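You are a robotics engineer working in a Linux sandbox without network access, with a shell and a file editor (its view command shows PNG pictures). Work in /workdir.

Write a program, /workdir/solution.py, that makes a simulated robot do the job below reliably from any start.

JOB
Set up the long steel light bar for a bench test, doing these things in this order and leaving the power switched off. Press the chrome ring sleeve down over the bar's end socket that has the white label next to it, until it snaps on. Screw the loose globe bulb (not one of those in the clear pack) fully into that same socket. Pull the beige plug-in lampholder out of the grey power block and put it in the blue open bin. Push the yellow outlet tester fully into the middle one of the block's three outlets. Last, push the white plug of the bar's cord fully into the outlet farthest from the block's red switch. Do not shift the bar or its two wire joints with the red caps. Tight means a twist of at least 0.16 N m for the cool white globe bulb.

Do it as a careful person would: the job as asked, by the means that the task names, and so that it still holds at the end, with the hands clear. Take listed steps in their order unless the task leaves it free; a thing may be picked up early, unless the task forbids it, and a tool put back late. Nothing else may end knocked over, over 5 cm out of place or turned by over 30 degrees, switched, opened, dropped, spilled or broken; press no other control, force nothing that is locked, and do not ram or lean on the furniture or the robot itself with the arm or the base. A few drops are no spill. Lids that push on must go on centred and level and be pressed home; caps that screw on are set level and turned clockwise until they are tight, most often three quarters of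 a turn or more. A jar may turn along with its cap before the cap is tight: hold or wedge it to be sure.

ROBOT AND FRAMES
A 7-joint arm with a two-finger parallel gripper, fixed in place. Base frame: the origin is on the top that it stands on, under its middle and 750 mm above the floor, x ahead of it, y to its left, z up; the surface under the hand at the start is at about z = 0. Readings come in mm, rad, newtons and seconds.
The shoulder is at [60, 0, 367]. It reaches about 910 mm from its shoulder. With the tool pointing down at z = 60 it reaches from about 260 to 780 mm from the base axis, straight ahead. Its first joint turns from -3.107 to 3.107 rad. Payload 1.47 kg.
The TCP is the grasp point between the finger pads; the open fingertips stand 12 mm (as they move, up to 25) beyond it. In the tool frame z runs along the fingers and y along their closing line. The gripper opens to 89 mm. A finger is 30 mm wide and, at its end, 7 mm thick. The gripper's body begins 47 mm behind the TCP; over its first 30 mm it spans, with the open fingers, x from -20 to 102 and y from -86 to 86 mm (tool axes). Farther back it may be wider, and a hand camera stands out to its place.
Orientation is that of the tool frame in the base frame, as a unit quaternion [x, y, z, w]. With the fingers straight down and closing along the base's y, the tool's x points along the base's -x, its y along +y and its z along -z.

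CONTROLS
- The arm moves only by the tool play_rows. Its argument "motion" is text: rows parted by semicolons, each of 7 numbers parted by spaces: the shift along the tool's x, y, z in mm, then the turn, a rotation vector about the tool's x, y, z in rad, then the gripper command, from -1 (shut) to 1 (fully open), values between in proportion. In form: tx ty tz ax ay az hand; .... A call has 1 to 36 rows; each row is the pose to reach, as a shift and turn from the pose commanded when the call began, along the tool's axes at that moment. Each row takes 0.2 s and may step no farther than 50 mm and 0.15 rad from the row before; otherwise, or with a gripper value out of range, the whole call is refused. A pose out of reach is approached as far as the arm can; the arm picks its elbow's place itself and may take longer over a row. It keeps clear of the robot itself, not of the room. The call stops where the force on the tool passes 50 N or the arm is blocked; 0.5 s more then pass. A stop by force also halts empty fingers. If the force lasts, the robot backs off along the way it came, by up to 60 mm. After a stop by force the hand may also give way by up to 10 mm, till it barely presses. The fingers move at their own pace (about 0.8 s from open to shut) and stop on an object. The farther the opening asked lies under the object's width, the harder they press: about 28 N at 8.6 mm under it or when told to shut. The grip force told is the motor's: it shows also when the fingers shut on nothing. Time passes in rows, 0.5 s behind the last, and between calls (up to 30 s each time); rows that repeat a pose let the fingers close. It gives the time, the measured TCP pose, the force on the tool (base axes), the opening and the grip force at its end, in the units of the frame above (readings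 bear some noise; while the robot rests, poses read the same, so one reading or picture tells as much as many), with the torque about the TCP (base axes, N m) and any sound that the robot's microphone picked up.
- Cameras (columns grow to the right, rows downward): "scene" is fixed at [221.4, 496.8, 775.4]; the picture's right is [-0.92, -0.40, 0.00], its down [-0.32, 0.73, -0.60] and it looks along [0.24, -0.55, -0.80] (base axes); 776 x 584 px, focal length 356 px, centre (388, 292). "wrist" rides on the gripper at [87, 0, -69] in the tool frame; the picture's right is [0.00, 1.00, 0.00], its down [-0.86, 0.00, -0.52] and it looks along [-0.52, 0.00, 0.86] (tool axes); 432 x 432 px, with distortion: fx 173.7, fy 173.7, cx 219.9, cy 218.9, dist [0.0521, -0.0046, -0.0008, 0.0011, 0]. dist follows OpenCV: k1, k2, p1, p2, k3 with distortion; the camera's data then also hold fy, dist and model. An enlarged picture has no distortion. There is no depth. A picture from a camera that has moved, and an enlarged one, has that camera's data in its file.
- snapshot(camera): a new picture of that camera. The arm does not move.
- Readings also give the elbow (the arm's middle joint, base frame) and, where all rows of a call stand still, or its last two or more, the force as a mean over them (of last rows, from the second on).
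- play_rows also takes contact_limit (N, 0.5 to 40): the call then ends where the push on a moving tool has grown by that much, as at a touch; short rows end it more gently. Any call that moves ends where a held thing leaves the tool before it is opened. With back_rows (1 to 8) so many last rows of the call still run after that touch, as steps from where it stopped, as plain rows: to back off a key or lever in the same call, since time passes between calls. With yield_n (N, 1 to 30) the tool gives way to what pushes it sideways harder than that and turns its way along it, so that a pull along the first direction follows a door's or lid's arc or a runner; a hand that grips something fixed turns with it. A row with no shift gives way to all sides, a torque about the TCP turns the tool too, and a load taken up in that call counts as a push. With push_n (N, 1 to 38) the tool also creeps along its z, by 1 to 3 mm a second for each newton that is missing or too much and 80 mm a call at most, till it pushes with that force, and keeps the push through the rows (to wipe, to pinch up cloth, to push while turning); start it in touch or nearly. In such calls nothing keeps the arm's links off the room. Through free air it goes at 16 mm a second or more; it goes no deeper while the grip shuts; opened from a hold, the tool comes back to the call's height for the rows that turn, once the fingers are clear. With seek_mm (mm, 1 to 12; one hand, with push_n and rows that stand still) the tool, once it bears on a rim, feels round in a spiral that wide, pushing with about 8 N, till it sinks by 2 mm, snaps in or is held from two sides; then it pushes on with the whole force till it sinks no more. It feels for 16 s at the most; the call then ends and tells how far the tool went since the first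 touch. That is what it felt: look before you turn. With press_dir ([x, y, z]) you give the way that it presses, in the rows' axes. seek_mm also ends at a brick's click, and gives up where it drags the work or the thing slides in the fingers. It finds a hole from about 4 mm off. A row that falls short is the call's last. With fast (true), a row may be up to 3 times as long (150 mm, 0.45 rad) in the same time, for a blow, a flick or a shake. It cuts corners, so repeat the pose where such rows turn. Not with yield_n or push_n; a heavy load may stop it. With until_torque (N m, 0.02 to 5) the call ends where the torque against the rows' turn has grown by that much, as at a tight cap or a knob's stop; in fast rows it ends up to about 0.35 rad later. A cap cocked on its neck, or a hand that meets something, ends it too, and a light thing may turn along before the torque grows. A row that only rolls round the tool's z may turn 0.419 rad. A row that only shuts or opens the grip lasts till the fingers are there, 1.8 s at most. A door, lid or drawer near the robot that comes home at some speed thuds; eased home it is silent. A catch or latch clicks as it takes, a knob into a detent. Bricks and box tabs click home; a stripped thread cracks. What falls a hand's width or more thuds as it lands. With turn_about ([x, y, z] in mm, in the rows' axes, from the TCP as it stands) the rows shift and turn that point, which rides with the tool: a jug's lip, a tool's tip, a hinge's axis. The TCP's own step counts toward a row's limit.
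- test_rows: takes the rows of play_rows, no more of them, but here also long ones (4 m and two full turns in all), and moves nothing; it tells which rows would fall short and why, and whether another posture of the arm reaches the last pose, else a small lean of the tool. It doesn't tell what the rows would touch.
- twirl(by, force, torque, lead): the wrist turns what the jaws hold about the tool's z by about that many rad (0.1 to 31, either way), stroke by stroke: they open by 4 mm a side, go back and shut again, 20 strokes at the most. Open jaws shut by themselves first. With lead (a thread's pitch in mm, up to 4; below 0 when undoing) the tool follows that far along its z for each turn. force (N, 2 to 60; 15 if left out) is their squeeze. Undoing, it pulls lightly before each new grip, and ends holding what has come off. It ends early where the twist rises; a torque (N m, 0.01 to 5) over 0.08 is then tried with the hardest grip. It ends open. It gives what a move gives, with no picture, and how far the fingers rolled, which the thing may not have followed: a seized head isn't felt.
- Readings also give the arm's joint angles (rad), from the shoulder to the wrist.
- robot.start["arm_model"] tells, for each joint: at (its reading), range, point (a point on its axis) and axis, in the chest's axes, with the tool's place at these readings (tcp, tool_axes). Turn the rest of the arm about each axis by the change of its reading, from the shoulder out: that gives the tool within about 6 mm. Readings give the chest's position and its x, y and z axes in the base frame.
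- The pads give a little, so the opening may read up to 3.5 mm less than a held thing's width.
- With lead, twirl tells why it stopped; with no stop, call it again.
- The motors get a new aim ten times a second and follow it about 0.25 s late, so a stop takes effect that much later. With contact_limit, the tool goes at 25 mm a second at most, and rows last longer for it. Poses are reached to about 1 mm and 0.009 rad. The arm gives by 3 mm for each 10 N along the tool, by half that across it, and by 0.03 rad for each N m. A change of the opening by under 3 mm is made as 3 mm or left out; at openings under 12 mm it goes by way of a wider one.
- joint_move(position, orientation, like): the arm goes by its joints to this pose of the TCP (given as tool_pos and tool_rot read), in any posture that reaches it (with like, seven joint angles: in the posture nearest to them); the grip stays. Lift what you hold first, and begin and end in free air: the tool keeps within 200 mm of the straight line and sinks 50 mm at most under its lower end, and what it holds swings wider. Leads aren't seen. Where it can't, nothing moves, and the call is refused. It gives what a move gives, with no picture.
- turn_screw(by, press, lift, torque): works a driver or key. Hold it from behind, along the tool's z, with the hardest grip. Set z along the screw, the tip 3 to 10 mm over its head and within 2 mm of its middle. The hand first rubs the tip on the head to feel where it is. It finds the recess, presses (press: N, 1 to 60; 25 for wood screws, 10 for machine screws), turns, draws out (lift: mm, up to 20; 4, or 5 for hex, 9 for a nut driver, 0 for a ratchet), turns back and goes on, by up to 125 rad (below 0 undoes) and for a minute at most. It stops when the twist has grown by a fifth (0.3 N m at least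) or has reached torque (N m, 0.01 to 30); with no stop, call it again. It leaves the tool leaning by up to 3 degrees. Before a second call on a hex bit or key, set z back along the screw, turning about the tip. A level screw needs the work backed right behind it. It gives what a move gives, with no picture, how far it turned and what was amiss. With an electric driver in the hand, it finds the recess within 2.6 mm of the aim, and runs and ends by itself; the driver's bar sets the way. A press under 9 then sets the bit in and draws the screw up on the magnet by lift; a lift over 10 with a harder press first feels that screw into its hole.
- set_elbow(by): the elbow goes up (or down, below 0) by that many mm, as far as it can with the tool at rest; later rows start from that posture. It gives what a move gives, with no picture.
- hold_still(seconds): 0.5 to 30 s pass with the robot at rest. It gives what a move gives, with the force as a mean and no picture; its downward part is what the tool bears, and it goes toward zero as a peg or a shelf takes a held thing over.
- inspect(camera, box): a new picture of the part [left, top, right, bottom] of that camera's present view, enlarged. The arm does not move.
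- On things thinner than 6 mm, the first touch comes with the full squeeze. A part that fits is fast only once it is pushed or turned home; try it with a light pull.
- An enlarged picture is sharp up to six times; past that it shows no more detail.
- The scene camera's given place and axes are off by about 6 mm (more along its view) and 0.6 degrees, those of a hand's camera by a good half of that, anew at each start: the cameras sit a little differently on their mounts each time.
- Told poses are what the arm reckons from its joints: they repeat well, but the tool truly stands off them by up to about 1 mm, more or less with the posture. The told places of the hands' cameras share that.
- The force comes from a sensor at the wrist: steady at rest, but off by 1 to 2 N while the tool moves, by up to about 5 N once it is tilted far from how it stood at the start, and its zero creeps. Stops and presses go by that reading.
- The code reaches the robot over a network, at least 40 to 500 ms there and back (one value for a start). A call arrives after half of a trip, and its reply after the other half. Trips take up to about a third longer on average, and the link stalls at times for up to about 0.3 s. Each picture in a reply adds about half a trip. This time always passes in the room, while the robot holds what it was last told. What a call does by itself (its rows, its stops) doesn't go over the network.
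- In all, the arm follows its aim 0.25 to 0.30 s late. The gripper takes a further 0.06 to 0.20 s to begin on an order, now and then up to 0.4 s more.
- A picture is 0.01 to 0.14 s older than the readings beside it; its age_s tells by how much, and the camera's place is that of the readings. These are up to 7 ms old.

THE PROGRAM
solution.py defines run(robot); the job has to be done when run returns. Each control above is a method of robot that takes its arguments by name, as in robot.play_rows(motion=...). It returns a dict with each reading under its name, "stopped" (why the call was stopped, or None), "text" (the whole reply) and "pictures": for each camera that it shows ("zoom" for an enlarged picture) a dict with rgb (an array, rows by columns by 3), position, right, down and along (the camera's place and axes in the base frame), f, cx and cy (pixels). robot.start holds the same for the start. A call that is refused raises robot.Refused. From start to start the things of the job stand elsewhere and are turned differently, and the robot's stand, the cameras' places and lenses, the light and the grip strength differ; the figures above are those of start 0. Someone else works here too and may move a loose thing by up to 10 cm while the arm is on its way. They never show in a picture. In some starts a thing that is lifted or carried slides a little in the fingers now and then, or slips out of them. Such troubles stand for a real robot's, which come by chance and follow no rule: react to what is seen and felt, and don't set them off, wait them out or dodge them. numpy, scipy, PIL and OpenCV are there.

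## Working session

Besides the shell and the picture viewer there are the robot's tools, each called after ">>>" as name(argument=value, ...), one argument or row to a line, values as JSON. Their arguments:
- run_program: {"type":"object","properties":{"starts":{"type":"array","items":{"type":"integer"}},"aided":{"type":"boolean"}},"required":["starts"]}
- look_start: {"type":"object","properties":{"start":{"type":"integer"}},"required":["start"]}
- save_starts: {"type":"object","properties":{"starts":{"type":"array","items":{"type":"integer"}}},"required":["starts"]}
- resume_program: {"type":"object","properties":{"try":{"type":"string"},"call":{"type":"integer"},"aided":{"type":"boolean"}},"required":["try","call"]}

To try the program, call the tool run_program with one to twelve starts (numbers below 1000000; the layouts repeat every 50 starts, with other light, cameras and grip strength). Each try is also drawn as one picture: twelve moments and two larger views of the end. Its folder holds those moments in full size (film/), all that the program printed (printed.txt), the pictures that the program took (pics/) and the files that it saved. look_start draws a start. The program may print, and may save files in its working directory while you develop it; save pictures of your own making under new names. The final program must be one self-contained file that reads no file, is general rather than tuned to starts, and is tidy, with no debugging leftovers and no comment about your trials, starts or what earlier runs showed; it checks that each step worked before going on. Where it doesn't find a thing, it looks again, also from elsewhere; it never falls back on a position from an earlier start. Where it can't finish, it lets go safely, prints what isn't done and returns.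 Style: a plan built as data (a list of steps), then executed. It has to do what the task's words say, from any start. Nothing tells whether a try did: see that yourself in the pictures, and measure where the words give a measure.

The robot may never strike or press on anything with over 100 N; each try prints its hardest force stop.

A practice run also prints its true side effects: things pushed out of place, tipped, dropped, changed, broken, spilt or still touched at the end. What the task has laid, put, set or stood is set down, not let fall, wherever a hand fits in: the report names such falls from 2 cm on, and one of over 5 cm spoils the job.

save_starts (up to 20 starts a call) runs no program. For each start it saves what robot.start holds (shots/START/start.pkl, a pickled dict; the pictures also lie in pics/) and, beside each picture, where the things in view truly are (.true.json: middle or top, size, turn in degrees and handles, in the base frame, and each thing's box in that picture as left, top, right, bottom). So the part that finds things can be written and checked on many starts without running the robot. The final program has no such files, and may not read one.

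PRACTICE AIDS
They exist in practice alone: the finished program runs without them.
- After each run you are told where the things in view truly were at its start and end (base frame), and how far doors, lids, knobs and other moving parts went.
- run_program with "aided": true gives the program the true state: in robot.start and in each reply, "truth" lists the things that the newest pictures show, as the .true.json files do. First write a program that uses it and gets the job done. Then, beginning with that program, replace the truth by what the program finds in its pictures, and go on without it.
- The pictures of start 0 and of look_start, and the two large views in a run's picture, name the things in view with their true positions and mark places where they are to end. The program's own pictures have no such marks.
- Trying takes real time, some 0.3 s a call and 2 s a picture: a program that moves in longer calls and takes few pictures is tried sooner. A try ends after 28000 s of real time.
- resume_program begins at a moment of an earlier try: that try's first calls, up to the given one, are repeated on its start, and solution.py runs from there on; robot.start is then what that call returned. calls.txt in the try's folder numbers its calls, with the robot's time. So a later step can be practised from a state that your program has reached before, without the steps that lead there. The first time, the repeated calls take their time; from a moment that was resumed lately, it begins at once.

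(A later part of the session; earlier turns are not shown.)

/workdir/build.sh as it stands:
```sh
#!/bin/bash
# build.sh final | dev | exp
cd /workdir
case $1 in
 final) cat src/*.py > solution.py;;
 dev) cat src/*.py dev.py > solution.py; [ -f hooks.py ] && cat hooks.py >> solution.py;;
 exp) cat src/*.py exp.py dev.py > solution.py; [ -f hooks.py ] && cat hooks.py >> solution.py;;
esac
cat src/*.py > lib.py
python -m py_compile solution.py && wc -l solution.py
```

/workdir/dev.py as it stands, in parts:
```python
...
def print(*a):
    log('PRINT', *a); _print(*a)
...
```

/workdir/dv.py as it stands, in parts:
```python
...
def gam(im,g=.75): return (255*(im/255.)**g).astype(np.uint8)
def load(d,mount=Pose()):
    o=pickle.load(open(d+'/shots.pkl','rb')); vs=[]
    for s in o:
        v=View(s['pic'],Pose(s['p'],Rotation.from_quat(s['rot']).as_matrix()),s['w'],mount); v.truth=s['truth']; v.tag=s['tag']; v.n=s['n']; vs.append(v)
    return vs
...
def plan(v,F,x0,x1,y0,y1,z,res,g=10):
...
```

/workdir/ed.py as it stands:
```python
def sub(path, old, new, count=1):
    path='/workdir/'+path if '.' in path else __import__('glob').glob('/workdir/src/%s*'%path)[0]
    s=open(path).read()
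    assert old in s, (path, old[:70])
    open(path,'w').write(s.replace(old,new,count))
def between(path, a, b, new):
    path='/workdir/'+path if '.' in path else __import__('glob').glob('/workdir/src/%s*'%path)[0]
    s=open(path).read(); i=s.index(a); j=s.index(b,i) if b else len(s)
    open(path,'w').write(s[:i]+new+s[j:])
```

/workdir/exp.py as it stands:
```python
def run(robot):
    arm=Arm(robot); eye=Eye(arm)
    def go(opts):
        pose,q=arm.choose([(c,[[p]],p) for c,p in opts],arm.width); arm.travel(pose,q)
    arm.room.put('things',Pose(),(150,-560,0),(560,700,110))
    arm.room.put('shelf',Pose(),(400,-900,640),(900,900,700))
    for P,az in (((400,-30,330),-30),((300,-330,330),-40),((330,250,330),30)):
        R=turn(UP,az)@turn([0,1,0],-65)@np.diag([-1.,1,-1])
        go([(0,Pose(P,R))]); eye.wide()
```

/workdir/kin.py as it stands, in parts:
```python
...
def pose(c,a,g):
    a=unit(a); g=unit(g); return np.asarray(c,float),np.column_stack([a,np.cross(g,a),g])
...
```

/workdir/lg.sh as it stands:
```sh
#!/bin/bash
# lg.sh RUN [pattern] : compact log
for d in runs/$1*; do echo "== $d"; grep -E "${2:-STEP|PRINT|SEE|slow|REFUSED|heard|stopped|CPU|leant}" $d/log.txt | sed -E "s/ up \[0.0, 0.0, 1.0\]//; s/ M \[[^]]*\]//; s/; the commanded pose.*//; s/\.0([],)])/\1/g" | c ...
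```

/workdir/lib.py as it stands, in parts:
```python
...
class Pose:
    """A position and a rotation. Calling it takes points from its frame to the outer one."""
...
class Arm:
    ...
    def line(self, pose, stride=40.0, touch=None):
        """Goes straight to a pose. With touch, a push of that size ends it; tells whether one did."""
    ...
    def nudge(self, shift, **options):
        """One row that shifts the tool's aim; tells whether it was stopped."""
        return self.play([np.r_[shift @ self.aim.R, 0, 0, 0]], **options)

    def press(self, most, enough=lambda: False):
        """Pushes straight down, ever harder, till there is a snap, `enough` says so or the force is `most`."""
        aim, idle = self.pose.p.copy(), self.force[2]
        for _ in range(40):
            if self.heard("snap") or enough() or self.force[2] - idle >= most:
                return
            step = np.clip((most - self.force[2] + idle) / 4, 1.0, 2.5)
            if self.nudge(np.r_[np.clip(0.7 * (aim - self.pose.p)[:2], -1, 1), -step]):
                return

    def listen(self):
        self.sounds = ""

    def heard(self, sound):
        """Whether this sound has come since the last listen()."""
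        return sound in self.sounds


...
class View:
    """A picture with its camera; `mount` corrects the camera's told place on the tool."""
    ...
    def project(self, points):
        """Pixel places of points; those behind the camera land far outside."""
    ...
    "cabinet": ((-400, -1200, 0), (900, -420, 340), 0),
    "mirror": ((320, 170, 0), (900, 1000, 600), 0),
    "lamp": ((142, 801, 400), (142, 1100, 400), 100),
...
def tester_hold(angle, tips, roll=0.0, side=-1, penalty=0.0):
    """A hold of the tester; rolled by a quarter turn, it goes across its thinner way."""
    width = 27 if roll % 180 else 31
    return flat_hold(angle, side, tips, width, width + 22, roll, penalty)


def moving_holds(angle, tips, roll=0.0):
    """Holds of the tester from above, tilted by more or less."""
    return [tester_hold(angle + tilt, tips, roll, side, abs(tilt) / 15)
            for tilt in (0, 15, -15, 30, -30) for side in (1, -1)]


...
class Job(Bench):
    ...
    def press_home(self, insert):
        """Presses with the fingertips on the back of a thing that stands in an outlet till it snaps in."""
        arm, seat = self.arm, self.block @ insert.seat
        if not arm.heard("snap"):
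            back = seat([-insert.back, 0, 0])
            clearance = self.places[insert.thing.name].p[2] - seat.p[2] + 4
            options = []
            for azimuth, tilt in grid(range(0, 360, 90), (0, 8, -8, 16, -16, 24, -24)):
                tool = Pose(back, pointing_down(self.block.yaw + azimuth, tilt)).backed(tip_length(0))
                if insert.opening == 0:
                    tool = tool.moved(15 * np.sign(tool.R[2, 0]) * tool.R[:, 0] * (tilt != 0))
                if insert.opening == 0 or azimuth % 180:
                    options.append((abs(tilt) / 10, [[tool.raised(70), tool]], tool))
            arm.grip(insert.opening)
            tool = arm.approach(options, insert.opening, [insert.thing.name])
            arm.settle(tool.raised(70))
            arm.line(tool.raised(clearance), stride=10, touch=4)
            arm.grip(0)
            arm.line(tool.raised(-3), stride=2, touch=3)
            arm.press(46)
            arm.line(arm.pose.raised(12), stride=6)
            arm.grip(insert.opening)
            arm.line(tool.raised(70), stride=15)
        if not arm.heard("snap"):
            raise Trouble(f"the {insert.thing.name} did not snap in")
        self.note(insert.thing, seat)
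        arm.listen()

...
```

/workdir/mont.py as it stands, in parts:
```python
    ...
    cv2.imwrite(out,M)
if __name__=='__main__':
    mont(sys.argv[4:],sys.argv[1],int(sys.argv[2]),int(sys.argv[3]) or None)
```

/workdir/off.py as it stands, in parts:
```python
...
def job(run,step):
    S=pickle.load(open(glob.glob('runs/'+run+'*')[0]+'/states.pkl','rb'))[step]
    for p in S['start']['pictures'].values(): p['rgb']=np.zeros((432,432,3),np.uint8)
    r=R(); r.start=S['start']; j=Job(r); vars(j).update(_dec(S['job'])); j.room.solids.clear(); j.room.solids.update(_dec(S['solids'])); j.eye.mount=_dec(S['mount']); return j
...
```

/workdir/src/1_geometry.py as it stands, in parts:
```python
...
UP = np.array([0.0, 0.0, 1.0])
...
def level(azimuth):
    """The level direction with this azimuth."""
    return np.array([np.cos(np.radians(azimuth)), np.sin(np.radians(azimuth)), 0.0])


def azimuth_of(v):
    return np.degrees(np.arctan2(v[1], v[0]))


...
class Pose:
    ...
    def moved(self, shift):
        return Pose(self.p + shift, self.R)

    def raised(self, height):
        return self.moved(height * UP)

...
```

```bash
cd /workdir && grep -n "STEP" runs/054_start2/log.txt; awk '/STEP 7/,0' runs/054_start2/log.txt | grep -n -E "heard|PRINT|HELD|stopped|press|seek" | cut -c1-220 | head -40
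```

```text
1:STEP 0 find the power block and the light bar after call 0
10:STEP 1 measure the outlets after call 8
34:STEP 2 find the bin, the tester and the bulb after call 26
66:STEP 3 press the sleeve onto the labelled socket after call 50
112:STEP 4 set the bulb in that socket after call 86
145:STEP 5 screw the bulb tight after call 111
173:STEP 6 move the lampholder from the block to the bin after call 137
201:STEP 7 push the tester into the middle outlet after call 160
30:#185 play_ plug_in>make_ready>lay>set_down>touch_down>line t280 [358.8 437.8  40.3] F [ 0.8 -0.2  0.2] M [-0.05, 0.12, -0.11] w 32.0 q [0.96, 1.12, 0.04, 1.14, -0.06, 1.45, -0.03] ["stopped in row 13: the force on the
61:#213 play_ plug_in>make_ready>lay>set_down>touch_down>line t321 [349.3 425.2  34.8] F [0.7 0.  0.7] M [-0.04, 0.08, 0.05] w 32.0 q [0.72, 0.79, 0.08, 1.84, 0.72, 0.81, 0.72] ["stopped in row 12: the force on the tool 
95:   HELD tester world error of new held [0.6 0.8 3.3] tilt 0 
99:#245 play_ plug_in>start_in_outlet>touch_down>line t366 [252.8 154.4  99. ] F [ 1.  -0.2  1.1] M [-0.04, 0.07, 0.02] w 32.0 q [0.53, 0.15, -0.02, 2.65, 0.34, 0.81, 0.22] ["stopped in row 7: the force on the tool chang
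100:#246 play_ plug_in>start_in_outlet t373 [250.9 155.3  88.1] F [ 1.5 -0.4  0.9] M [0.02, 0.12, 0.0] w 32.0 q [0.52, 0.21, -0.01, 2.63, 0.34, 0.81, 0.22] ['the tool went since the first touch: [-2.3, 0.7, -10.8]', 'sto
101:#247 play_ plug_in>start_in_outlet>press>nudge t374 [251.1 155.4  88.1] F [ 0.3 -0.5  7.5] M [-0.08, 0.21, 0.02] w 32.0 q [0.52, 0.22, -0.01, 2.62, 0.34, 0.82, 0.22] 
102:#248 play_ plug_in>start_in_outlet>press>nudge t375 [251.4 155.5  87.6] F [-0.7 -1.5 12.9] M [-0.07, 0.35, 0.0] w 32.0 q [0.52, 0.22, -0.01, 2.62, 0.34, 0.82, 0.22] 
103:#249 play_ plug_in>start_in_outlet>press>nudge t376 [251.4 155.4  87.6] F [-0.2 -1.1 13.6] M [-0.06, 0.34, 0.01] w 32.0 q [0.52, 0.22, -0.01, 2.62, 0.34, 0.82, 0.22] 
104:#250 play_ plug_in>start_in_outlet>press>nudge t377 [251.4 155.4  87. ] F [-0.6 -1.1 17.1] M [-0.08, 0.38, 0.02] w 32.0 q [0.52, 0.22, -0.01, 2.62, 0.34, 0.82, 0.21] 
109:#255 play_ plug_in>press_home>grip t384 [276.6 155.9 189.1] F [1.1 0.3 0.3] M [-0.05, 0.13, 0.01] w 0.0 q [0.49, -0.04, -0.04, 2.52, 0.23, 1.16, 0.31] 
110:#256 joint plug_in>press_home>approach>travel t386 [227.  154.5 189.5] F [ 0.  -0.1  0.3] M [0.02, -0.01, -0.01] w 0.0 q [0.66, -0.56, 0.02, 2.96, 0.13, 0.85, 0.59] 
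111:#257 play_ plug_in>press_home>line t389 [226.6 154.2 128.4] F [0.1 0.3 0.3] M [-0.04, 0.01, 0.0] w 0.0 q [0.69, -0.29, 0.01, 3.01, 0.19, 0.53, 0.53] 
112:#258 play_ plug_in>press_home>grip t390 [226.6 154.2 128.5] F [-0.1  0.3  0.2] M [-0.06, -0.02, 0.0] w 0.0 q [0.69, -0.29, 0.01, 3.01, 0.19, 0.53, 0.53] 
113:#259 play_ plug_in>press_home>line t391 [226.7 154.6 126.4] F [0.1 0.1 0.4] M [-0.02, 0.02, 0.01] w 0.0 q [0.7, -0.27, 0.01, 3.01, 0.19, 0.52, 0.53] ["stopped in row 3: the force on the tool changed by as much as was
114:#260 play_ plug_in>press_home>press>nudge t392 [227.2 154.8 125.8] F [-0.9 -1.   5.2] M [0.01, -0.06, -0.01] w 0.0 q [0.7, -0.27, 0.01, 3.01, 0.19, 0.52, 0.53] 
115:#261 play_ plug_in>press_home>press>nudge t393 [228.  155.3 125.6] F [-0.8 -2.1 11.5] M [-0.08, -0.13, -0.01] w 0.0 q [0.7, -0.27, 0.01, 3.01, 0.19, 0.51, 0.53] 
116:#262 play_ plug_in>press_home>press>nudge t394 [228.1 155.6 125.4] F [-2.4 -3.3 20. ] M [-0.12, -0.16, -0.01] w 0.0 q [0.7, -0.27, 0.01, 3.01, 0.19, 0.5, 0.54] 
117:#263 play_ plug_in>press_home>press>nudge t395 [228.3 155.5 125.2] F [-1.2 -5.  24.8] M [-0.18, -0.31, -0.03] w 0.0 q [0.69, -0.27, 0.02, 3.01, 0.19, 0.5, 0.54] 
118:#264 play_ plug_in>press_home>press>nudge t396 [228.4 155.3 125.1] F [-2.8 -3.7 30.1] M [-0.08, -0.27, 0.0] w 0.0 q [0.69, -0.27, 0.02, 3.02, 0.19, 0.49, 0.54] 
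119:#265 play_ plug_in>press_home>press>nudge t396 [228.4 155.3 125.1] F [-4.1 -7.1 40.3] M [-0.19, -0.41, -0.04] w 0.0 q [0.69, -0.27, 0.02, 3.02, 0.18, 0.48, 0.55] 
120:#266 play_ plug_in>press_home>press>nudge t397 [228.4 155.2 125. ] F [-3.2 -7.5 42.7] M [-0.18, -0.41, -0.05] w 0.0 q [0.69, -0.28, 0.02, 3.02, 0.18, 0.48, 0.55] 
121:#267 play_ plug_in>press_home>press>nudge t398 [228.4 155.2 124.9] F [-3.1 -7.4 45.5] M [-0.21, -0.47, -0.07] w 0.0 q [0.69, -0.28, 0.02, 3.03, 0.18, 0.48, 0.56] 
122:#268 play_ plug_in>press_home>press>nudge t399 [228.3 155.1 124.8] F [-2.7 -7.7 48.3] M [-0.18, -0.5, -0.07] w 0.0 q [0.69, -0.28, 0.03, 3.03, 0.18, 0.47, 0.56] 
123:#269 play_ plug_in>press_home>line t401 [228.9 155.  136.4] F [-0.1  0.1  0. ] M [-0.02, -0.03, -0.01] w 0.0 q [0.68, -0.34, 0.03, 3.02, 0.17, 0.55, 0.56] 
124:#270 play_ plug_in>press_home>grip t402 [228.9 155.1 136.3] F [0.  0.2 0.1] M [-0.03, -0.01, -0.01] w 0.0 q [0.68, -0.34, 0.03, 3.02, 0.17, 0.55, 0.56] 
125:#271 play_ plug_in>press_home>line t403 [226.8 154.2 189.7] F [ 0.   0.1 -0.1] M [-0.02, 0.01, -0.01] w 0.0 q [0.65, -0.55, 0.04, 2.96, 0.14, 0.86, 0.59] 
126:PRINT While trying to push the tester into the middle outlet: the tester did not snap in.
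131:#275 play_ plug_in>press_home>grip t407 [258.1 172.7 147.1] F [ 0.   0.  -0.1] M [-0.02, 0.0, -0.01] w 0.0 q [0.73, -0.2, -0.02, 2.84, -0.01, 0.66, 0.01] 
132:#276 joint plug_in>press_home>approach>travel t409 [226.8 154.3 189. ] F [ 0.3  0.1 -0.2] M [-0.02, 0.05, -0.01] w 0.0 q [0.67, -0.55, 0.01, 2.96, 0.13, 0.85, 0.58] 
133:#277 play_ plug_in>press_home>line t413 [226.9 154.8 124.5] F [ 0.1 -0.1  0.9] M [-0.02, -0.01, -0.01] w 0.0 q [0.7, -0.26, 0.0, 3.0, 0.19, 0.51, 0.53] ["stopped in row 7: the force on the tool changed by as much as 
134:#278 play_ plug_in>press_home>grip t414 [226.9 154.7 124.5] F [0.2 0.  0.6] M [-0.04, 0.03, 0.0] w 0.0 q [0.7, -0.26, 0.0, 3.0, 0.19, 0.51, 0.53] 
135:#279 play_ plug_in>press_home>line t415 [226.9 154.7 124.6] F [0.3 0.2 0.6] M [-0.01, 0.03, 0.0] w 0.0 q [0.7, -0.26, 0.0, 3.0, 0.19, 0.51, 0.53] ["stopped in row 2: the force on the tool changed by as much as was as
136:#280 play_ plug_in>press_home>press>nudge t416 [227.2 154.9 124.2] F [ 0.3 -0.9  5.5] M [-0.03, 0.02, -0.01] w 0.0 q [0.7, -0.26, 0.0, 3.01, 0.19, 0.51, 0.53] 
137:#281 play_ plug_in>press_home>press>nudge t416 [228.  155.5 123.9] F [-0.3 -0.9 10.4] M [-0.09, -0.06, 0.0] w 0.0 q [0.7, -0.26, 0.01, 3.0, 0.19, 0.5, 0.53] 
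138:#282 play_ plug_in>press_home>press>nudge t417 [228.3 155.1 123.6] F [-2.4 -2.1 20.1] M [-0.09, -0.09, 0.01] w 0.0 q [0.7, -0.26, 0.01, 3.01, 0.19, 0.49, 0.54] 
139:#283 play_ plug_in>press_home>press>nudge t418 [228.4 155.2 123.5] F [-3.  -4.4 26.6] M [-0.14, -0.21, -0.01] w 0.0 q [0.7, -0.26, 0.01, 3.01, 0.18, 0.49, 0.54] 
140:#284 play_ plug_in>press_home>press>nudge t419 [228.3 155.3 123.4] F [-3.6 -5.2 32.4] M [-0.17, -0.24, -0.02] w 0.0 q [0.7, -0.26, 0.02, 3.01, 0.18, 0.48, 0.55] 
141:#285 play_ plug_in>press_home>press>nudge t420 [228.2 155.6 123.2] F [-4.2 -6.6 40.9] M [-0.21, -0.33, -0.03] w 0.0 q [0.7, -0.26, 0.02, 3.02, 0.18, 0.48, 0.55] 
142:#286 play_ plug_in>press_home>press>nudge t421 [228.2 155.6 123.2] F [-5.8 -7.  45.1] M [-0.24, -0.35, -0.04] w 0.0 q [0.7, -0.26, 0.02, 3.02, 0.18, 0.48, 0.55] 
143:#287 play_ plug_in>press_home>press>nudge t422 [228.  155.5 123.1] F [-3.6 -7.  46.2] M [-0.25, -0.45, -0.05] w 0.0 q [0.7, -0.27, 0.02, 3.03, 0.18, 0.47, 0.56] 
```

```bash
cd /workdir && grep -n -E "heard|sound" runs/054_start2/log.txt | cut -c1-260; echo; awk '/STEP 7/,0' runs/054_start2/log.txt | grep -E "press>nudge|SEE TESTER" | sed -E 's/M \[[^]]*\].*q \[[^]]*\]//' | cut -c1-200 | awk '{print}' | grep -E "SEE|stopped|4[5-9]\.[0-9]\]" | tail -28; echo; for r in 053_start0 053_start2; do echo $r; awk '/STEP 7/,/STEP 8/' runs/$r/log.txt | grep -E "press>nudge|start_in" | sed -E 's/M \[[^]]*\].*q \[[^]]*\]//; s/play_ plug_in>//' | cut -c1-150|tail -32; done
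```

```text
108:#83 play_ press_sleeve>nudge t108 [282.2 604.7  48.4] F [-4.  -7.3 19.7] M [-0.33, -0.01, -0.17] w 49.5 q [1.4, 0.89, -0.21, 1.89, -0.22, -0.15, 0.48] ['heard: snap']
190:#151 play_ bin_lampholder>pull_lampholder>line t227 [239.9 104.7 110.2] F [ 0.6  0.3 -0.3] M [-0.05, 0.08, -0.01] w 35.1 q [0.5, -0.21, 0.02, 3.02, 0.07, 0.5, 0.1] ['heard: pop']

   SEE TESTER 0.75 [329.2 309.3  13.5] yaw 163 up [0.0, 0.0, 1.0] TRUE [([329.0, 309.0, 14.0], -107.0, 90)]
   SEE TESTER 0.75 [329.  309.3  13.5] yaw 163 up [0.0, 0.0, 1.0] TRUE [([329.0, 309.0, 14.0], -107.0, 90)]
   SEE TESTER 0.47 [351.6 424.6  36. ] yaw -121 up [1.0, 0.0, 0.0] TRUE [([350.0, 425.0, 36.0], -30.0, 180)]
   SEE TESTER 0.64 [352.  425.3  36. ] yaw -120 up [1.0, 0.0, 0.0] TRUE [([350.0, 425.0, 36.0], -30.0, 180)]
   SEE TESTER 0.73 [352.2 425.4  36. ] yaw -120 up [1.0, 0.0, 0.0] TRUE [([350.0, 425.0, 36.0], -30.0, 180)]
   SEE TESTER 0.72 [353.2 424.2  13.5] yaw -30 up [0.0, 0.0, -1.0] TRUE [([351.0, 425.0, 14.0], -120.0, 90)]
   SEE TESTER 0.77 [353.7 423.6  13.5] yaw -30 up [0.0, 0.0, -1.0] TRUE [([351.0, 425.0, 14.0], -120.0, 90)]
   SEE TESTER 0.77 [353.3 423.3  13.5] yaw -30 up [0.0, 0.0, -1.0] TRUE [([351.0, 425.0, 14.0], -120.0, 90)]
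   SEE TESTER 0.58 [238.6 154.1  92.9] yaw 29 up [-1.0, -0.0, -0.0] TRUE [([238.0, 155.0, 94.0], -90.0, 0)]
   SEE TESTER 0.60 [239.  154.1  93. ] yaw 3 up [-1.0, -0.0, -0.03] TRUE [([238.0, 155.0, 94.0], -90.0, 0)]
#267 play_ plug_in>press_home>press>nudge t398 [228.4 155.2 124.9] F [-3.1 -7.4 45.5]  
#268 play_ plug_in>press_home>press>nudge t399 [228.3 155.1 124.8] F [-2.7 -7.7 48.3]  
   SEE TESTER 0.69 [234.7 152.7  56.9] yaw 0 up [-1.0, 0.0, 0.0] TRUE [([237.0, 155.0, 63.0], -90.0, 1)]
#286 play_ plug_in>press_home>press>nudge t421 [228.2 155.6 123.2] F [-5.8 -7.  45.1]  
#287 play_ plug_in>press_home>press>nudge t422 [228.  155.5 123.1] F [-3.6 -7.  46.2]  
#288 play_ plug_in>press_home>press>nudge t423 [228.4 156.  123.4] F [-0.5 -0.2  2. ]  ['stopped in row 1: the force on the tool passed its limit at 51 N (the readings are from after the stop); the co
   SEE TESTER 0.56 [236.3 153.   58.5] yaw 0 up [-1.0, 0.0, 0.0] TRUE [([238.0, 155.0, 62.0], -90.0, 3)]
#306 play_ plug_in>press_home>press>nudge t444 [227.2 155.7 123.4] F [-0.8 -0.3  3.5]  ['stopped in row 1: the force on the tool passed its limit at 52 N (the readings are from after the stop); the co
   SEE TESTER 0.51 [235.9 152.5  56.8] yaw 0 up [-1.0, 0.0, 0.0] TRUE [([238.0, 155.0, 62.0], -90.0, 3)]
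#323 play_ plug_in>press_home>press>nudge t465 [226.9 155.2 123.5] F [-1.3 -0.1  3.7]  ['stopped in row 1: the force on the tool passed its limit at 50 N (the readings are from after the stop); the co
   SEE TESTER 0.54 [236.2 153.2  57.2] yaw 0 up [-1.0, 0.0, 0.0] TRUE [([238.0, 155.0, 62.0], -90.0, 4)]
#340 play_ plug_in>press_home>press>nudge t485 [225.1 154.5 120.5] F [-0.9  0.3  1.6]  ['stopped in row 1: the force on the tool passed its limit at 50 N (the readings are from after the stop); the co
   SEE TESTER 0.52 [236.5 153.2  57.3] yaw 0 up [-1.0, 0.0, 0.0] TRUE [([238.0, 155.0, 61.0], -90.0, 3)]
#358 play_ plug_in>press_home>press>nudge t506 [226.9 155.  123. ] F [-1.1 -0.3  4.2]  ['stopped in row 1: the force on the tool passed its limit at 52 N (the readings are from after the stop); the co
   SEE TESTER 0.55 [236.5 153.1  56.9] yaw 0 up [-1.0, 0.0, 0.0] TRUE [([238.0, 155.0, 61.0], -90.0, 3)]
#375 play_ plug_in>press_home>press>nudge t527 [227.  155.1 122.9] F [-0.8  0.2  3.9]  ['stopped in row 1: the force on the tool passed its limit at 51 N (the readings are from after the stop); the co
   SEE TESTER 0.55 [236.3 153.1  57.2] yaw 0 up [-1.0, 0.0, 0.0] TRUE [([238.0, 155.0, 61.0], -90.0, 3)]
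#393 play_ plug_in>press_home>press>nudge t548 [226.6 155.5 122.7] F [-1.2 -0.5  4.2]  ['stopped in row 1: the force on the tool passed its limit at 52 N (the readings are from after the stop); the co

053_start0
#275 play_ plug_tester>start_in_outlet>line_up>line t438 [ 251.2 -244.9  117.9] F [-0.4 -0.7 -0.3]  
#276 pic 44 plug_tester>start_in_outlet>line_up>follow_slide>see_held>zoom
#277 play_ plug_tester>start_in_outlet>line_up>line t441 [ 248.7 -244.8   97. ] F [-0.9 -0.3 -0.2]  
#278 play_ plug_tester>start_in_outlet>touch_down>line t442 [ 248.4 -244.6   96.4] F [-0.6 -0.4  0.1]  ["stopped in row 3: the force on the tool chang
#279 play_ plug_tester>start_in_outlet t459 [ 253.1 -243.6   93. ] F [-5.4  3.8  9.7]  ['the tool went since the first touch: [4.5, 1.3, -3.1]']
#280 play_ plug_tester>start_in_outlet>press>nudge t460 [ 253.5 -243.9   92.7] F [-6.4  5.2 15.7]  
#281 play_ plug_tester>start_in_outlet>press>nudge t461 [ 254.4 -243.7   92.1] F [-4.6  5.2 20.1]  
#282 play_ plug_tester>start_in_outlet>press>nudge t462 [ 254.8 -243.8   91.8] F [-3.6  4.6 20.8]  
#283 play_ plug_tester>start_in_outlet>press>nudge t463 [ 255.3 -244.    91.3] F [-1.8  5.9 22.8]  
#284 play_ plug_tester>start_in_outlet>nudge t464 [ 254.9 -244.2   91.6] F [-1.2  4.2 14.6]  
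#331 play_ plug_tester>start_in_outlet>line_up>line t534 [ 250.8 -244.8  117.2] F [-0.8 -0.4 -0.3]  
#332 pic 49 plug_tester>start_in_outlet>line_up>follow_slide>see_held>zoom
#333 play_ plug_tester>start_in_outlet>line_up>line t537 [ 253.4 -244.2  107.3] F [-1.  -0.4 -0.4]  
#334 play_ plug_tester>start_in_outlet>touch_down>line t538 [ 253.7 -244.6  101.7] F [-0.2  0.  -0.7]  ["stopped in row 5: the force on the tool chang
#335 play_ plug_tester>start_in_outlet t548 [ 254.8 -244.2   91.6] F [-0.4  0.   0.6]  ['the tool went since the first touch: [0.8, 0.6, -5.1]', 'stop
#336 play_ plug_tester>start_in_outlet>press>nudge t549 [ 255.  -244.4   91.5] F [-1.2  0.6  5.9]  
#337 play_ plug_tester>start_in_outlet>press>nudge t550 [ 255.3 -244.2   91.1] F [-2.   0.6 10.7]  
#338 play_ plug_tester>start_in_outlet>press>nudge t551 [ 255.2 -244.2   90.8] F [-1.4  1.4 13.1]  
#339 play_ plug_tester>start_in_outlet>press>nudge t552 [ 255.2 -244.2   90.8] F [-1.4  1.5 14.5]  
#340 play_ plug_tester>start_in_outlet>nudge t552 [ 255.  -244.2   90.8] F [-0.8  0.9  8.4]  
#341 play_ plug_tester>start_in_outlet>let_go>grip t554 [ 255.  -244.2   90.8] F [-0.9 -0.1 -0.1]  
#342 play_ plug_tester>start_in_outlet>let_go>line t556 [ 278.6 -243.2  134.9] F [-1.  -0.5 -0.1]  
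#343 play_ plug_tester>start_in_outlet>let_go>line t557 [ 278.5 -242.5  195. ] F [-0.9 -0.5 -0.3]  
#350 play_ plug_tester>press_home>press>nudge t568 [ 237.8 -245.2  125.2] F [-0.6  0.4  4.7]  
#351 play_ plug_tester>press_home>press>nudge t568 [ 238.7 -246.5  125. ] F [ 0.5  1.3 10.6]  
#352 play_ plug_tester>press_home>press>nudge t569 [ 238.7 -246.5  124.8] F [ 0.3  0.2 14.8]  
#353 play_ plug_tester>press_home>press>nudge t570 [ 239.  -246.3  124.1] F [ 0.   0.1 18.8]  
#354 play_ plug_tester>press_home>press>nudge t571 [ 239.1 -246.5  123.7] F [ 0.9  0.4 23.2]  
#355 play_ plug_tester>press_home>press>nudge t572 [ 239.  -246.3  123.2] F [ 0.9  0.9 27.6]  
#356 play_ plug_tester>press_home>press>nudge t573 [ 236.7 -244.1  118.8] F [-0.9  2.2 25.6]  ['heard: snap']
053_start2
#352 play_ plug_tester>start_in_outlet>line_up>line t564 [251.3 154.6 117.4] F [ 0.4 -0.2 -0.2]  
#353 pic 54 plug_tester>start_in_outlet>line_up>follow_slide>see_held>zoom
#354 play_ plug_tester>start_in_outlet>line_up>line t566 [247.1 154.2 104.5] F [ 0.5  0.  -0.1]  
#355 play_ plug_tester>start_in_outlet>touch_down>line t568 [247.7 154.5  99.5] F [ 0.8 -0.2  0.5]  ["stopped in row 5: the force on the tool changed 
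#356 play_ plug_tester>start_in_outlet t573 [249.9 154.3  89.1] F [1.  0.5 0.6]  ['the tool went since the first touch: [1.6, -0.1, -10.3]', 'stopped 
#357 play_ plug_tester>start_in_outlet>press>nudge t574 [250.1 154.5  89. ] F [ 0.  -0.7  7.1]  
#358 play_ plug_tester>start_in_outlet>press>nudge t575 [250.2 154.5  88.6] F [-0.7 -1.  12.1]  
#359 play_ plug_tester>start_in_outlet>press>nudge t576 [250.2 154.5  88.5] F [-0.1 -0.8 12.7]  
#360 play_ plug_tester>start_in_outlet>press>nudge t577 [250.2 154.5  88.1] F [-0.7 -0.8 15.5]  
#361 play_ plug_tester>start_in_outlet>nudge t577 [250.  154.4  88.1] F [0.5 0.  6.6]  
#362 play_ plug_tester>start_in_outlet>let_go>grip t579 [250.  154.4  88.1] F [ 0.6 -0.2  0.1]  
#363 play_ plug_tester>start_in_outlet>let_go>line t581 [274.4 153.6 132.2] F [0.4 0.2 0.4]  
#364 play_ plug_tester>start_in_outlet>let_go>line t582 [274.  153.8 191.6] F [ 0.6 -0.3 -0.2]  
#370 play_ plug_tester>press_home>press>nudge t592 [228.  155.1 126. ] F [-0.8  0.5  4.9]  
#371 play_ plug_tester>press_home>press>nudge t593 [228.4 155.5 125.7] F [-0.1 -0.5 10. ]  
#372 play_ plug_tester>press_home>press>nudge t594 [228.9 157.  125.1] F [ 0.9 -1.2 16.4]  
#373 play_ plug_tester>press_home>press>nudge t594 [228.9 156.9 125. ] F [-0.7 -1.7 23. ]  
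#374 play_ plug_tester>press_home>press>nudge t595 [229.9 156.2 124.8] F [-0.6 -2.  28.4]  
#375 play_ plug_tester>press_home>press>nudge t596 [229.8 156.3 124.7] F [-0.2 -2.9 33.2]  
#376 play_ plug_tester>press_home>press>nudge t597 [229.7 156.4 124.5] F [-2.9 -3.7 42.9]  
#377 play_ plug_tester>press_home>press>nudge t598 [229.6 156.3 124.5] F [-3.9 -1.4 45.7]  
#378 play_ plug_tester>press_home>press>nudge t599 [229.5 156.3 124.4] F [-2.2 -1.1 44.5]  
#379 play_ plug_tester>press_home>press>nudge t599 [229.4 156.2 124.3] F [ 0.4 -1.3 46. ]  
#380 play_ plug_tester>press_home>press>nudge t600 [229.2 156.1 123.7] F [-0.3  0.5  0.2]  ['stopped in row 1: the force on the tool passed its limit 
#392 play_ plug_tester>press_home>press>nudge t616 [227.1 155.3 122.3] F [-1.3 -0.1  4.8]  
#393 play_ plug_tester>press_home>press>nudge t617 [228.4 155.9 122. ] F [ 0.1 -1.1 10.3]  
#394 play_ plug_tester>press_home>press>nudge t618 [228.8 155.7 121.7] F [-1.3 -0.3 17.6]  
#395 play_ plug_tester>press_home>press>nudge t619 [228.7 155.7 121.5] F [-3.4 -0.7 24.7]  
#396 play_ plug_tester>press_home>press>nudge t620 [228.6 155.9 121.4] F [-4.4  0.9 28.7]  
#397 play_ plug_tester>press_home>press>nudge t621 [228.5 155.7 121.3] F [-6.4  0.  38.3]  
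#398 play_ plug_tester>press_home>press>nudge t622 [228.3 155.8 121.2] F [-7.3 -0.4 44.9]  
#399 play_ plug_tester>press_home>press>nudge t622 [228.7 155.1 120.8] F [-5.5  0.2 43.4]  ['heard: snap']
```

```bash
cd /workdir && W=170 ./lg.sh 054_start9 "STEP|PRINT|SEE TESTER|REFUSED|slow" | tail -32; sed -n '265,269p' runs/054_start2/calls.txt | cut -c1-250; python - <<'E'
import pickle
S=pickle.load(open('runs/054_start2/states.pkl','rb'))[7]
print(S['start']['arm_model']['range'])
E
```

```text
   SEE TESTER 0.70 [380.1  37.8  13.5] yaw 90 up [0, 0, -1] TRUE [([380, 35, 14], 0, 90)]
   slow search 3
   SEE TESTER 0.74 [379.7  37.2  13.5] yaw 90 up [0, 0, -1] TRUE [([380, 35, 14], 0, 90)]
   SEE TESTER 0.02 [383.6  40.2  13.5] yaw 89 up [0, 0, -1] TRUE [([450, 23, 14], 2, 90)]
PRINT Looking again: the tester is no longer where it was.
   SEE TESTER 0.71 [450.1  26.   13.5] yaw 91 up [0, 0, -1] TRUE [([450, 23, 14], 2, 90)]
   slow search 3
   SEE TESTER 0.69 [449.9  25.9  13.5] yaw 92 up [0, 0, -1] TRUE [([450, 23, 14], 2, 90)]
   slow search 3
PRINT While trying to push the tester into the middle outlet: there is no way to reach it.
   SEE TESTER 0.70 [449.9  25.8  13.5] yaw 92 up [0, 0, -1] TRUE [([450, 23, 14], 2, 90)]
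   slow search 3
PRINT While trying to push the tester into the middle outlet: there is no way to reach it.
   SEE TESTER 0.69 [450.1  25.9  13.5] yaw 92 up [0, 0, -1] TRUE [([450, 23, 14], 2, 90)]
   slow search 3
PRINT While trying to push the tester into the middle outlet: there is no way to reach it.
   SEE TESTER 0.70 [449.7  25.5  13.5] yaw 91 up [0, 0, -1] TRUE [([450, 23, 14], 2, 90)]
   slow search 3
PRINT While trying to push the tester into the middle outlet: there is no way to reach it.
   SEE TESTER 0.70 [449.8  26.   13.5] yaw 91 up [0, 0, -1] TRUE [([450, 23, 14], 2, 90)]
   slow search 3
PRINT While trying to push the tester into the middle outlet: there is no way to reach it.
   SEE TESTER 0.69 [449.8  26.   13.5] yaw 91 up [0, 0, -1] TRUE [([450, 23, 14], 2, 90)]
   slow search 3
PRINT While trying to push the tester into the middle outlet: there is no way to reach it.
   SEE TESTER 0.70 [449.7  25.7  13.5] yaw 91 up [0, 0, -1] TRUE [([450, 23, 14], 2, 90)]
   slow search 3
PRINT While trying to push the tester into the middle outlet: there is no way to reach it.
   SEE TESTER 0.69 [449.8  25.9  13.5] yaw 92 up [0, 0, -1] TRUE [([450, 23, 14], 2, 90)]
   slow search 3
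PRINT While trying to push the tester into the middle outlet: there is no way to reach it.
PRINT Not done: push the tester into the middle outlet; bring the plug across the bar; pay out slack cord; push the plug into the outlet farthest from the switch; take th
265 396.4 s play_rows
266 397.3 s play_rows
267 398.1 s play_rows
268 399.0 s play_rows
269 400.9 s play_rows
[[-3.05433, 3.05433], [-2.02458, 2.05949], [-3.05433, 3.05433], [-0.05236, 3.15905], [-3.05433, 3.05433], [-1.65806, 3.10669], [-3.05433, 3.05433]]
```

View /workdir/runs/054_start9/film.png

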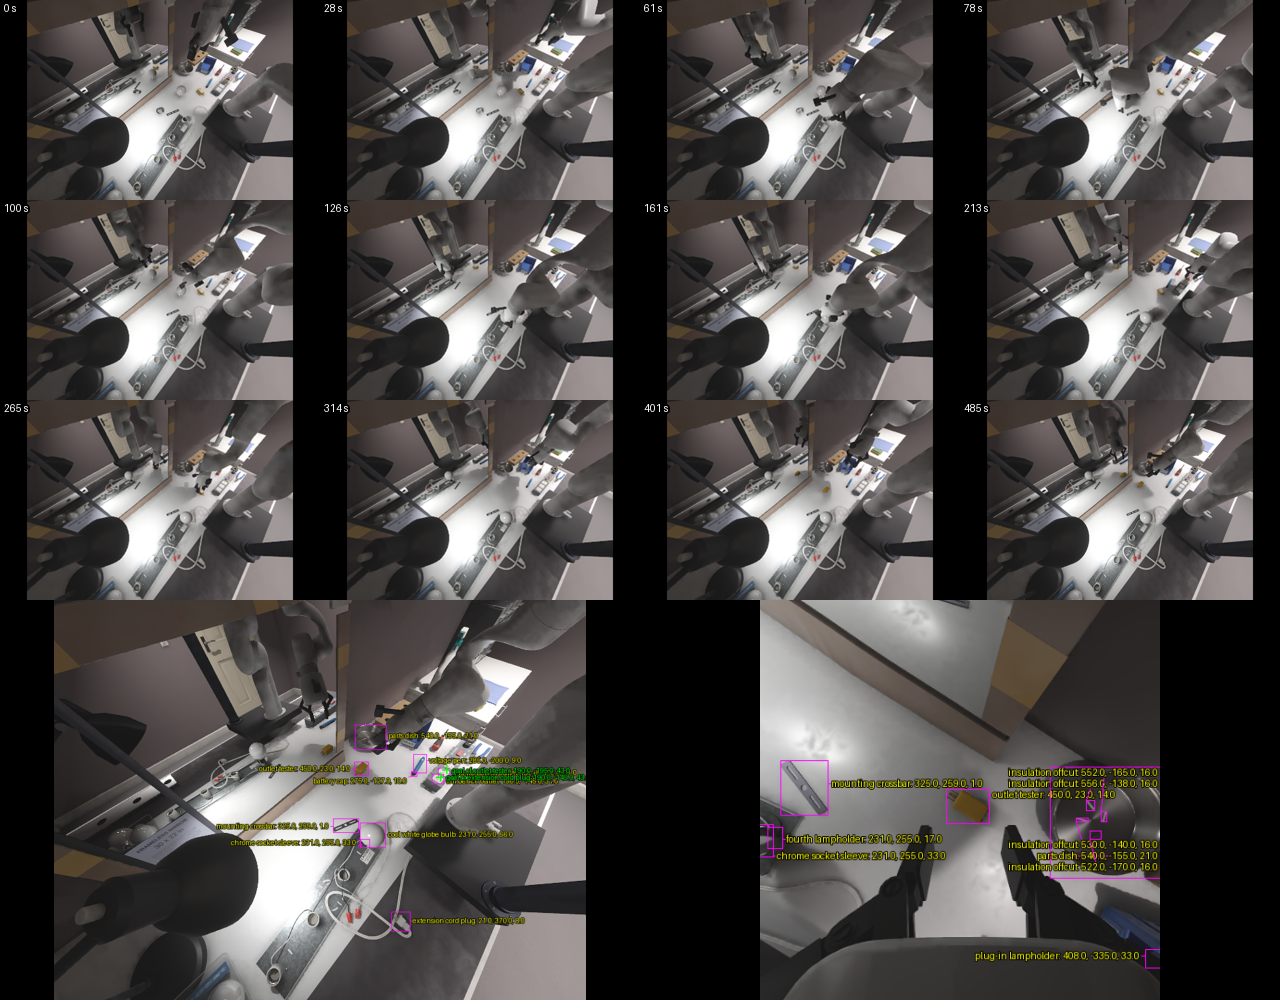

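```bash
cd /workdir && python - <<'E'
import json,glob
t=json.load(open(glob.glob('shots/0/pics/*scene*.true.json')[0]))
for x in (t if isinstance(t,list) else t.get('things',t)):
    print({k:v for k,v in x.items() if k not in('box',)})
E
ls shots | tr '\n' ' '
```

```text
{'name': 'fourth lampholder', 'centre': [279.0, 203.0, 17.0], 'moves': 'turns', 'axis': [0.0, 0.0, 1.0], 'pivot': [279.0, 203.0, 0.0], 'now': 0.0, 'shut_open': [-2.0, 2.0]}
{'name': 'plug-in lampholder', 'centre': [240.0, -295.0, 53.0], 'size': [35.0, 35.0, 57.0], 'yaw': -90.0, 'tilt': 0, 'foot_top_z': [24.0, 81.0]}
{'name': 'parts bin', 'top': [442.0, -271.0, 4.0], 'size': [91.0, 151.0], 'yaw': -6.0}
{'name': 'outlet tester', 'centre': [328.0, -91.0, 14.0], 'size': [32.0, 27.0, 72.0], 'yaw': -107.0, 'tilt': 90, 'foot_top_z': [0.0, 27.0]}
{'name': 'middle bench outlet', 'centre': [240.0, -245.0, 31.0], 'size': [36.0, 36.0, 18.0], 'yaw': -90.0, 'tilt': 0, 'foot_top_z': [22.0, 40.0]}
{'name': 'extension cord plug', 'centre': [71.0, 320.0, 8.0], 'size': [23.0, 15.0, 50.0], 'yaw': -91.0, 'tilt': 92, 'foot_top_z': [0.0, 16.0]}
{'name': 'left bench outlet', 'centre': [240.0, -195.0, 31.0], 'size': [36.0, 36.0, 18.0], 'yaw': -90.0, 'tilt': 0, 'foot_top_z': [22.0, 40.0]}
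{'name': 'test button', 'centre': [250.0, -334.0, 42.0], 'handles': [[250.0, -334.0, 45.0]], 'moves': 'slides', 'axis': [0.0, 0.0, -1.0], 'now': -0.0, 'shut_open': [0.0, 3.0]}
{'name': 'battery cap', 'centre': [325.0, -177.0, 10.0], 'size': [18.0, 18.0, 6.0], 'yaw': 99.0, 'tilt': 90, 'foot_top_z': [0.0, 19.0]}
{'name': 'voltage pen', 'centre': [335.0, -250.0, 9.0], 'size': [19.0, 18.0, 141.0], 'yaw': 99.0, 'tilt': 90, 'foot_top_z': [0.0, 19.0]}
{'name': 'reset button', 'centre': [230.0, -334.0, 42.0], 'handles': [[230.0, -334.0, 45.0]], 'moves': 'slides', 'axis': [0.0, 0.0, -1.0], 'now': -0.0, 'shut_open': [0.0, 3.0]}
{'name': 'parts bin', 'centre': [442.0, -271.0, 38.0], 'size': [105.0, 165.0, 75.0], 'yaw': -6.0, 'tilt': 0, 'foot_top_z': [0.0, 75.0], 'handles': [[434.0, -350.0, 37.0]]}
{'name': 'power block switch', 'centre': [240.0, -392.0, 44.0], 'handles': [[240.0, -402.0, 50.0], [240.0, -380.0, 46.0]], 'moves': 'turns', 'axis': [1.0, 0.0, 0.0], 'pivot': [240.0, -392.0, 42.0], 'now': -12.0, 'shut_open': [-12.0, 12.0]}
{'name': 'dimmer knob', 'centre': [240.0, -463.0, 47.0], 'handles': [[240.0, -463.0, 49.0]], 'moves': 'turns', 'axis': [0.0, 0.0, -1.0], 'pivot': [240.0, -463.0, 40.0], 'now': 135.0, 'shut_open': [-135.0, 135.0]}
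{'name': 'cool white globe bulb', 'centre': [440.0, 50.0, 50.0], 'size': [77.0, 77.0, 100.0], 'yaw': -90.0, 'tilt': 0, 'foot_top_z': [0.0, 100.0]}
{'name': 'cross screwdriver', 'centre': [345.0, -475.0, 15.0], 'size': [204.0, 34.0, 31.0], 'yaw': -84.0, 'tilt': 0, 'foot_top_z': [0.0, 31.0], 'handles': [[339.0, -419.0, 15.0]]}
0 1 10 11 12 13 14 15 16 17 18 19 2 20 21 22 23 24 25 26 27 28 29 3 30 31 32 33 34 4 5 6 7 8 9 
```

```bash
cd /workdir && cat > plan.py <<'E'
# plan.py RUN idx.. : plan views (floor frame) from wide wrist shots
import pickle,sys,glob,cv2,numpy as np
from lib import *
from dv import gam
import off
def planview(run,idx,x0=-250,x1=480,y0=-250,y1=760,z=0,k=1.0,step=7):
    d=glob.glob('runs/'+run+'*')[0]; o=pickle.load(open(d+'/shots.pkl','rb')); j=off.job(run,step)
    s=o[idx]; v=View(s['pic'],Pose(s['p'],Rotation.from_quat(s['rot']).as_matrix()),s['w'],j.eye.mount)
    X,Y=np.meshgrid(np.arange(x1,x0,-1/k),np.arange(y1,y0,-1/k),indexing='ij')
    P=j.floor(np.dstack([X,Y,np.full_like(X,z)]))
    im=cv2.remap(np.ascontiguousarray(gam(v.rgb)[...,::-1]),v.project(P).astype(np.float32),None,cv2.INTER_LINEAR)
    for x in range(x0//50*50+50,x1,50):
        cv2.line(im,(0,int((x1-x)*k)),(im.shape[1],int((x1-x)*k)),(0,160,0),1); cv2.putText(im,str(x),(0,int((x1-x)*k)),0,.4,(0,255,255))
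    for y in range(y0//50*50+50,y1,50):
        cv2.line(im,(int((y1-y)*k),0),(int((y1-y)*k),im.shape[0]),(0,160,0),1); cv2.putText(im,str(y),(int((y1-y)*k),10),0,.35,(0,255,255))
    return im
if __name__=='__main__':
    cv2.imwrite('v/s.png',np.vstack([planview(sys.argv[1],int(i),x0=-20) for i in sys.argv[2:]]))
E
grep -n " pic " runs/054_start9/log.txt | grep wide | cut -c1-100; python plan.py 054_start9 1 2
```

```text
4:#3 pic 0 survey>wide
7:#6 pic 1 survey>wide
10:#9 pic 2 survey>wide
29:#21 pic 8 find_loose_things>find>wide
35:#25 pic 10 find_loose_things>find>wide
45:#31 pic 12 find_loose_things>find>wide
58:#39 pic 15 press_sleeve>fetch>find>wide
```

View /workdir/v/s.png

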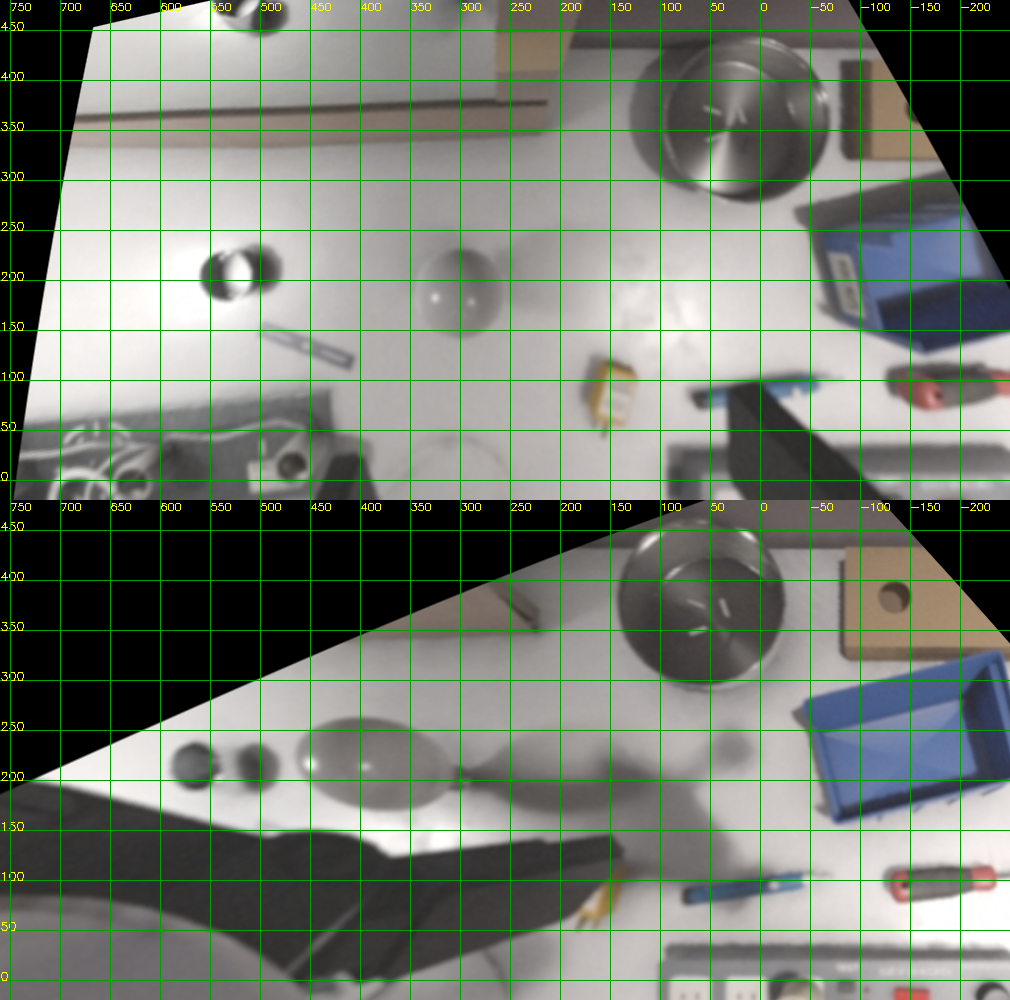

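```bash
cd /workdir && python - <<'E'
from ed import *
sub('5','"mirror": ((320, 170, 0), (900, 1000, 600), 0)','"mirror": ((335, 205, 0), (900, 1000, 600), 0)')
between('2','    def press(self, most','    def listen','''    def press(self, most):
        """Pushes straight down, ever harder, till there is a snap or the force is `most`."""
        aim, idle = self.pose.p.copy(), self.force
        for _ in range(40):
            load = self.force - idle
            if self.heard("snap") or load[2] >= most:
                return
            aside = np.clip(0.4 * (aim - self.pose.p) + 0.12 * load, -1, 1)[:2]
            if self.nudge(np.r_[aside, -np.clip((most - load[2]) / 4, 1.0, 2.5)]):
                return

''')
sub('6','''                    options.append((abs(tilt) / 10, [[tool.raised(70), tool]], tool))''',
'''                    play = tool.moved(-15 * level(azimuth_of(tool.p)))
                    options.append((abs(tilt) / 16, [[tool.raised(70), tool, play]], tool))''')
sub('6','''            arm.press(46)
''','''            arm.press(40)
            if not arm.heard("snap") and not arm.reply["stopped"]:
                arm.nudge(-7 * UP)
''')
sub('6','''    return [tester_hold(angle + tilt, tips, roll, side, abs(tilt) / 15)
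            for tilt in (0, 15, -15, 30, -30) for side in (1, -1)]''','''    return [tester_hold(angle + tilt, tips, roll + lean, side, abs(tilt) / 15 + abs(lean) / 4)
            for tilt in (0, 15, -15, 30, -30) for side in (1, -1) for lean in (0, 15, -15)]''')
sub('6','width = 27 if roll % 180 else 31','width = 27 if 45 < roll % 180 < 135 else 31')
E
rm -f hooks.py; ./build.sh dev
```

```text
1729 solution.py
```

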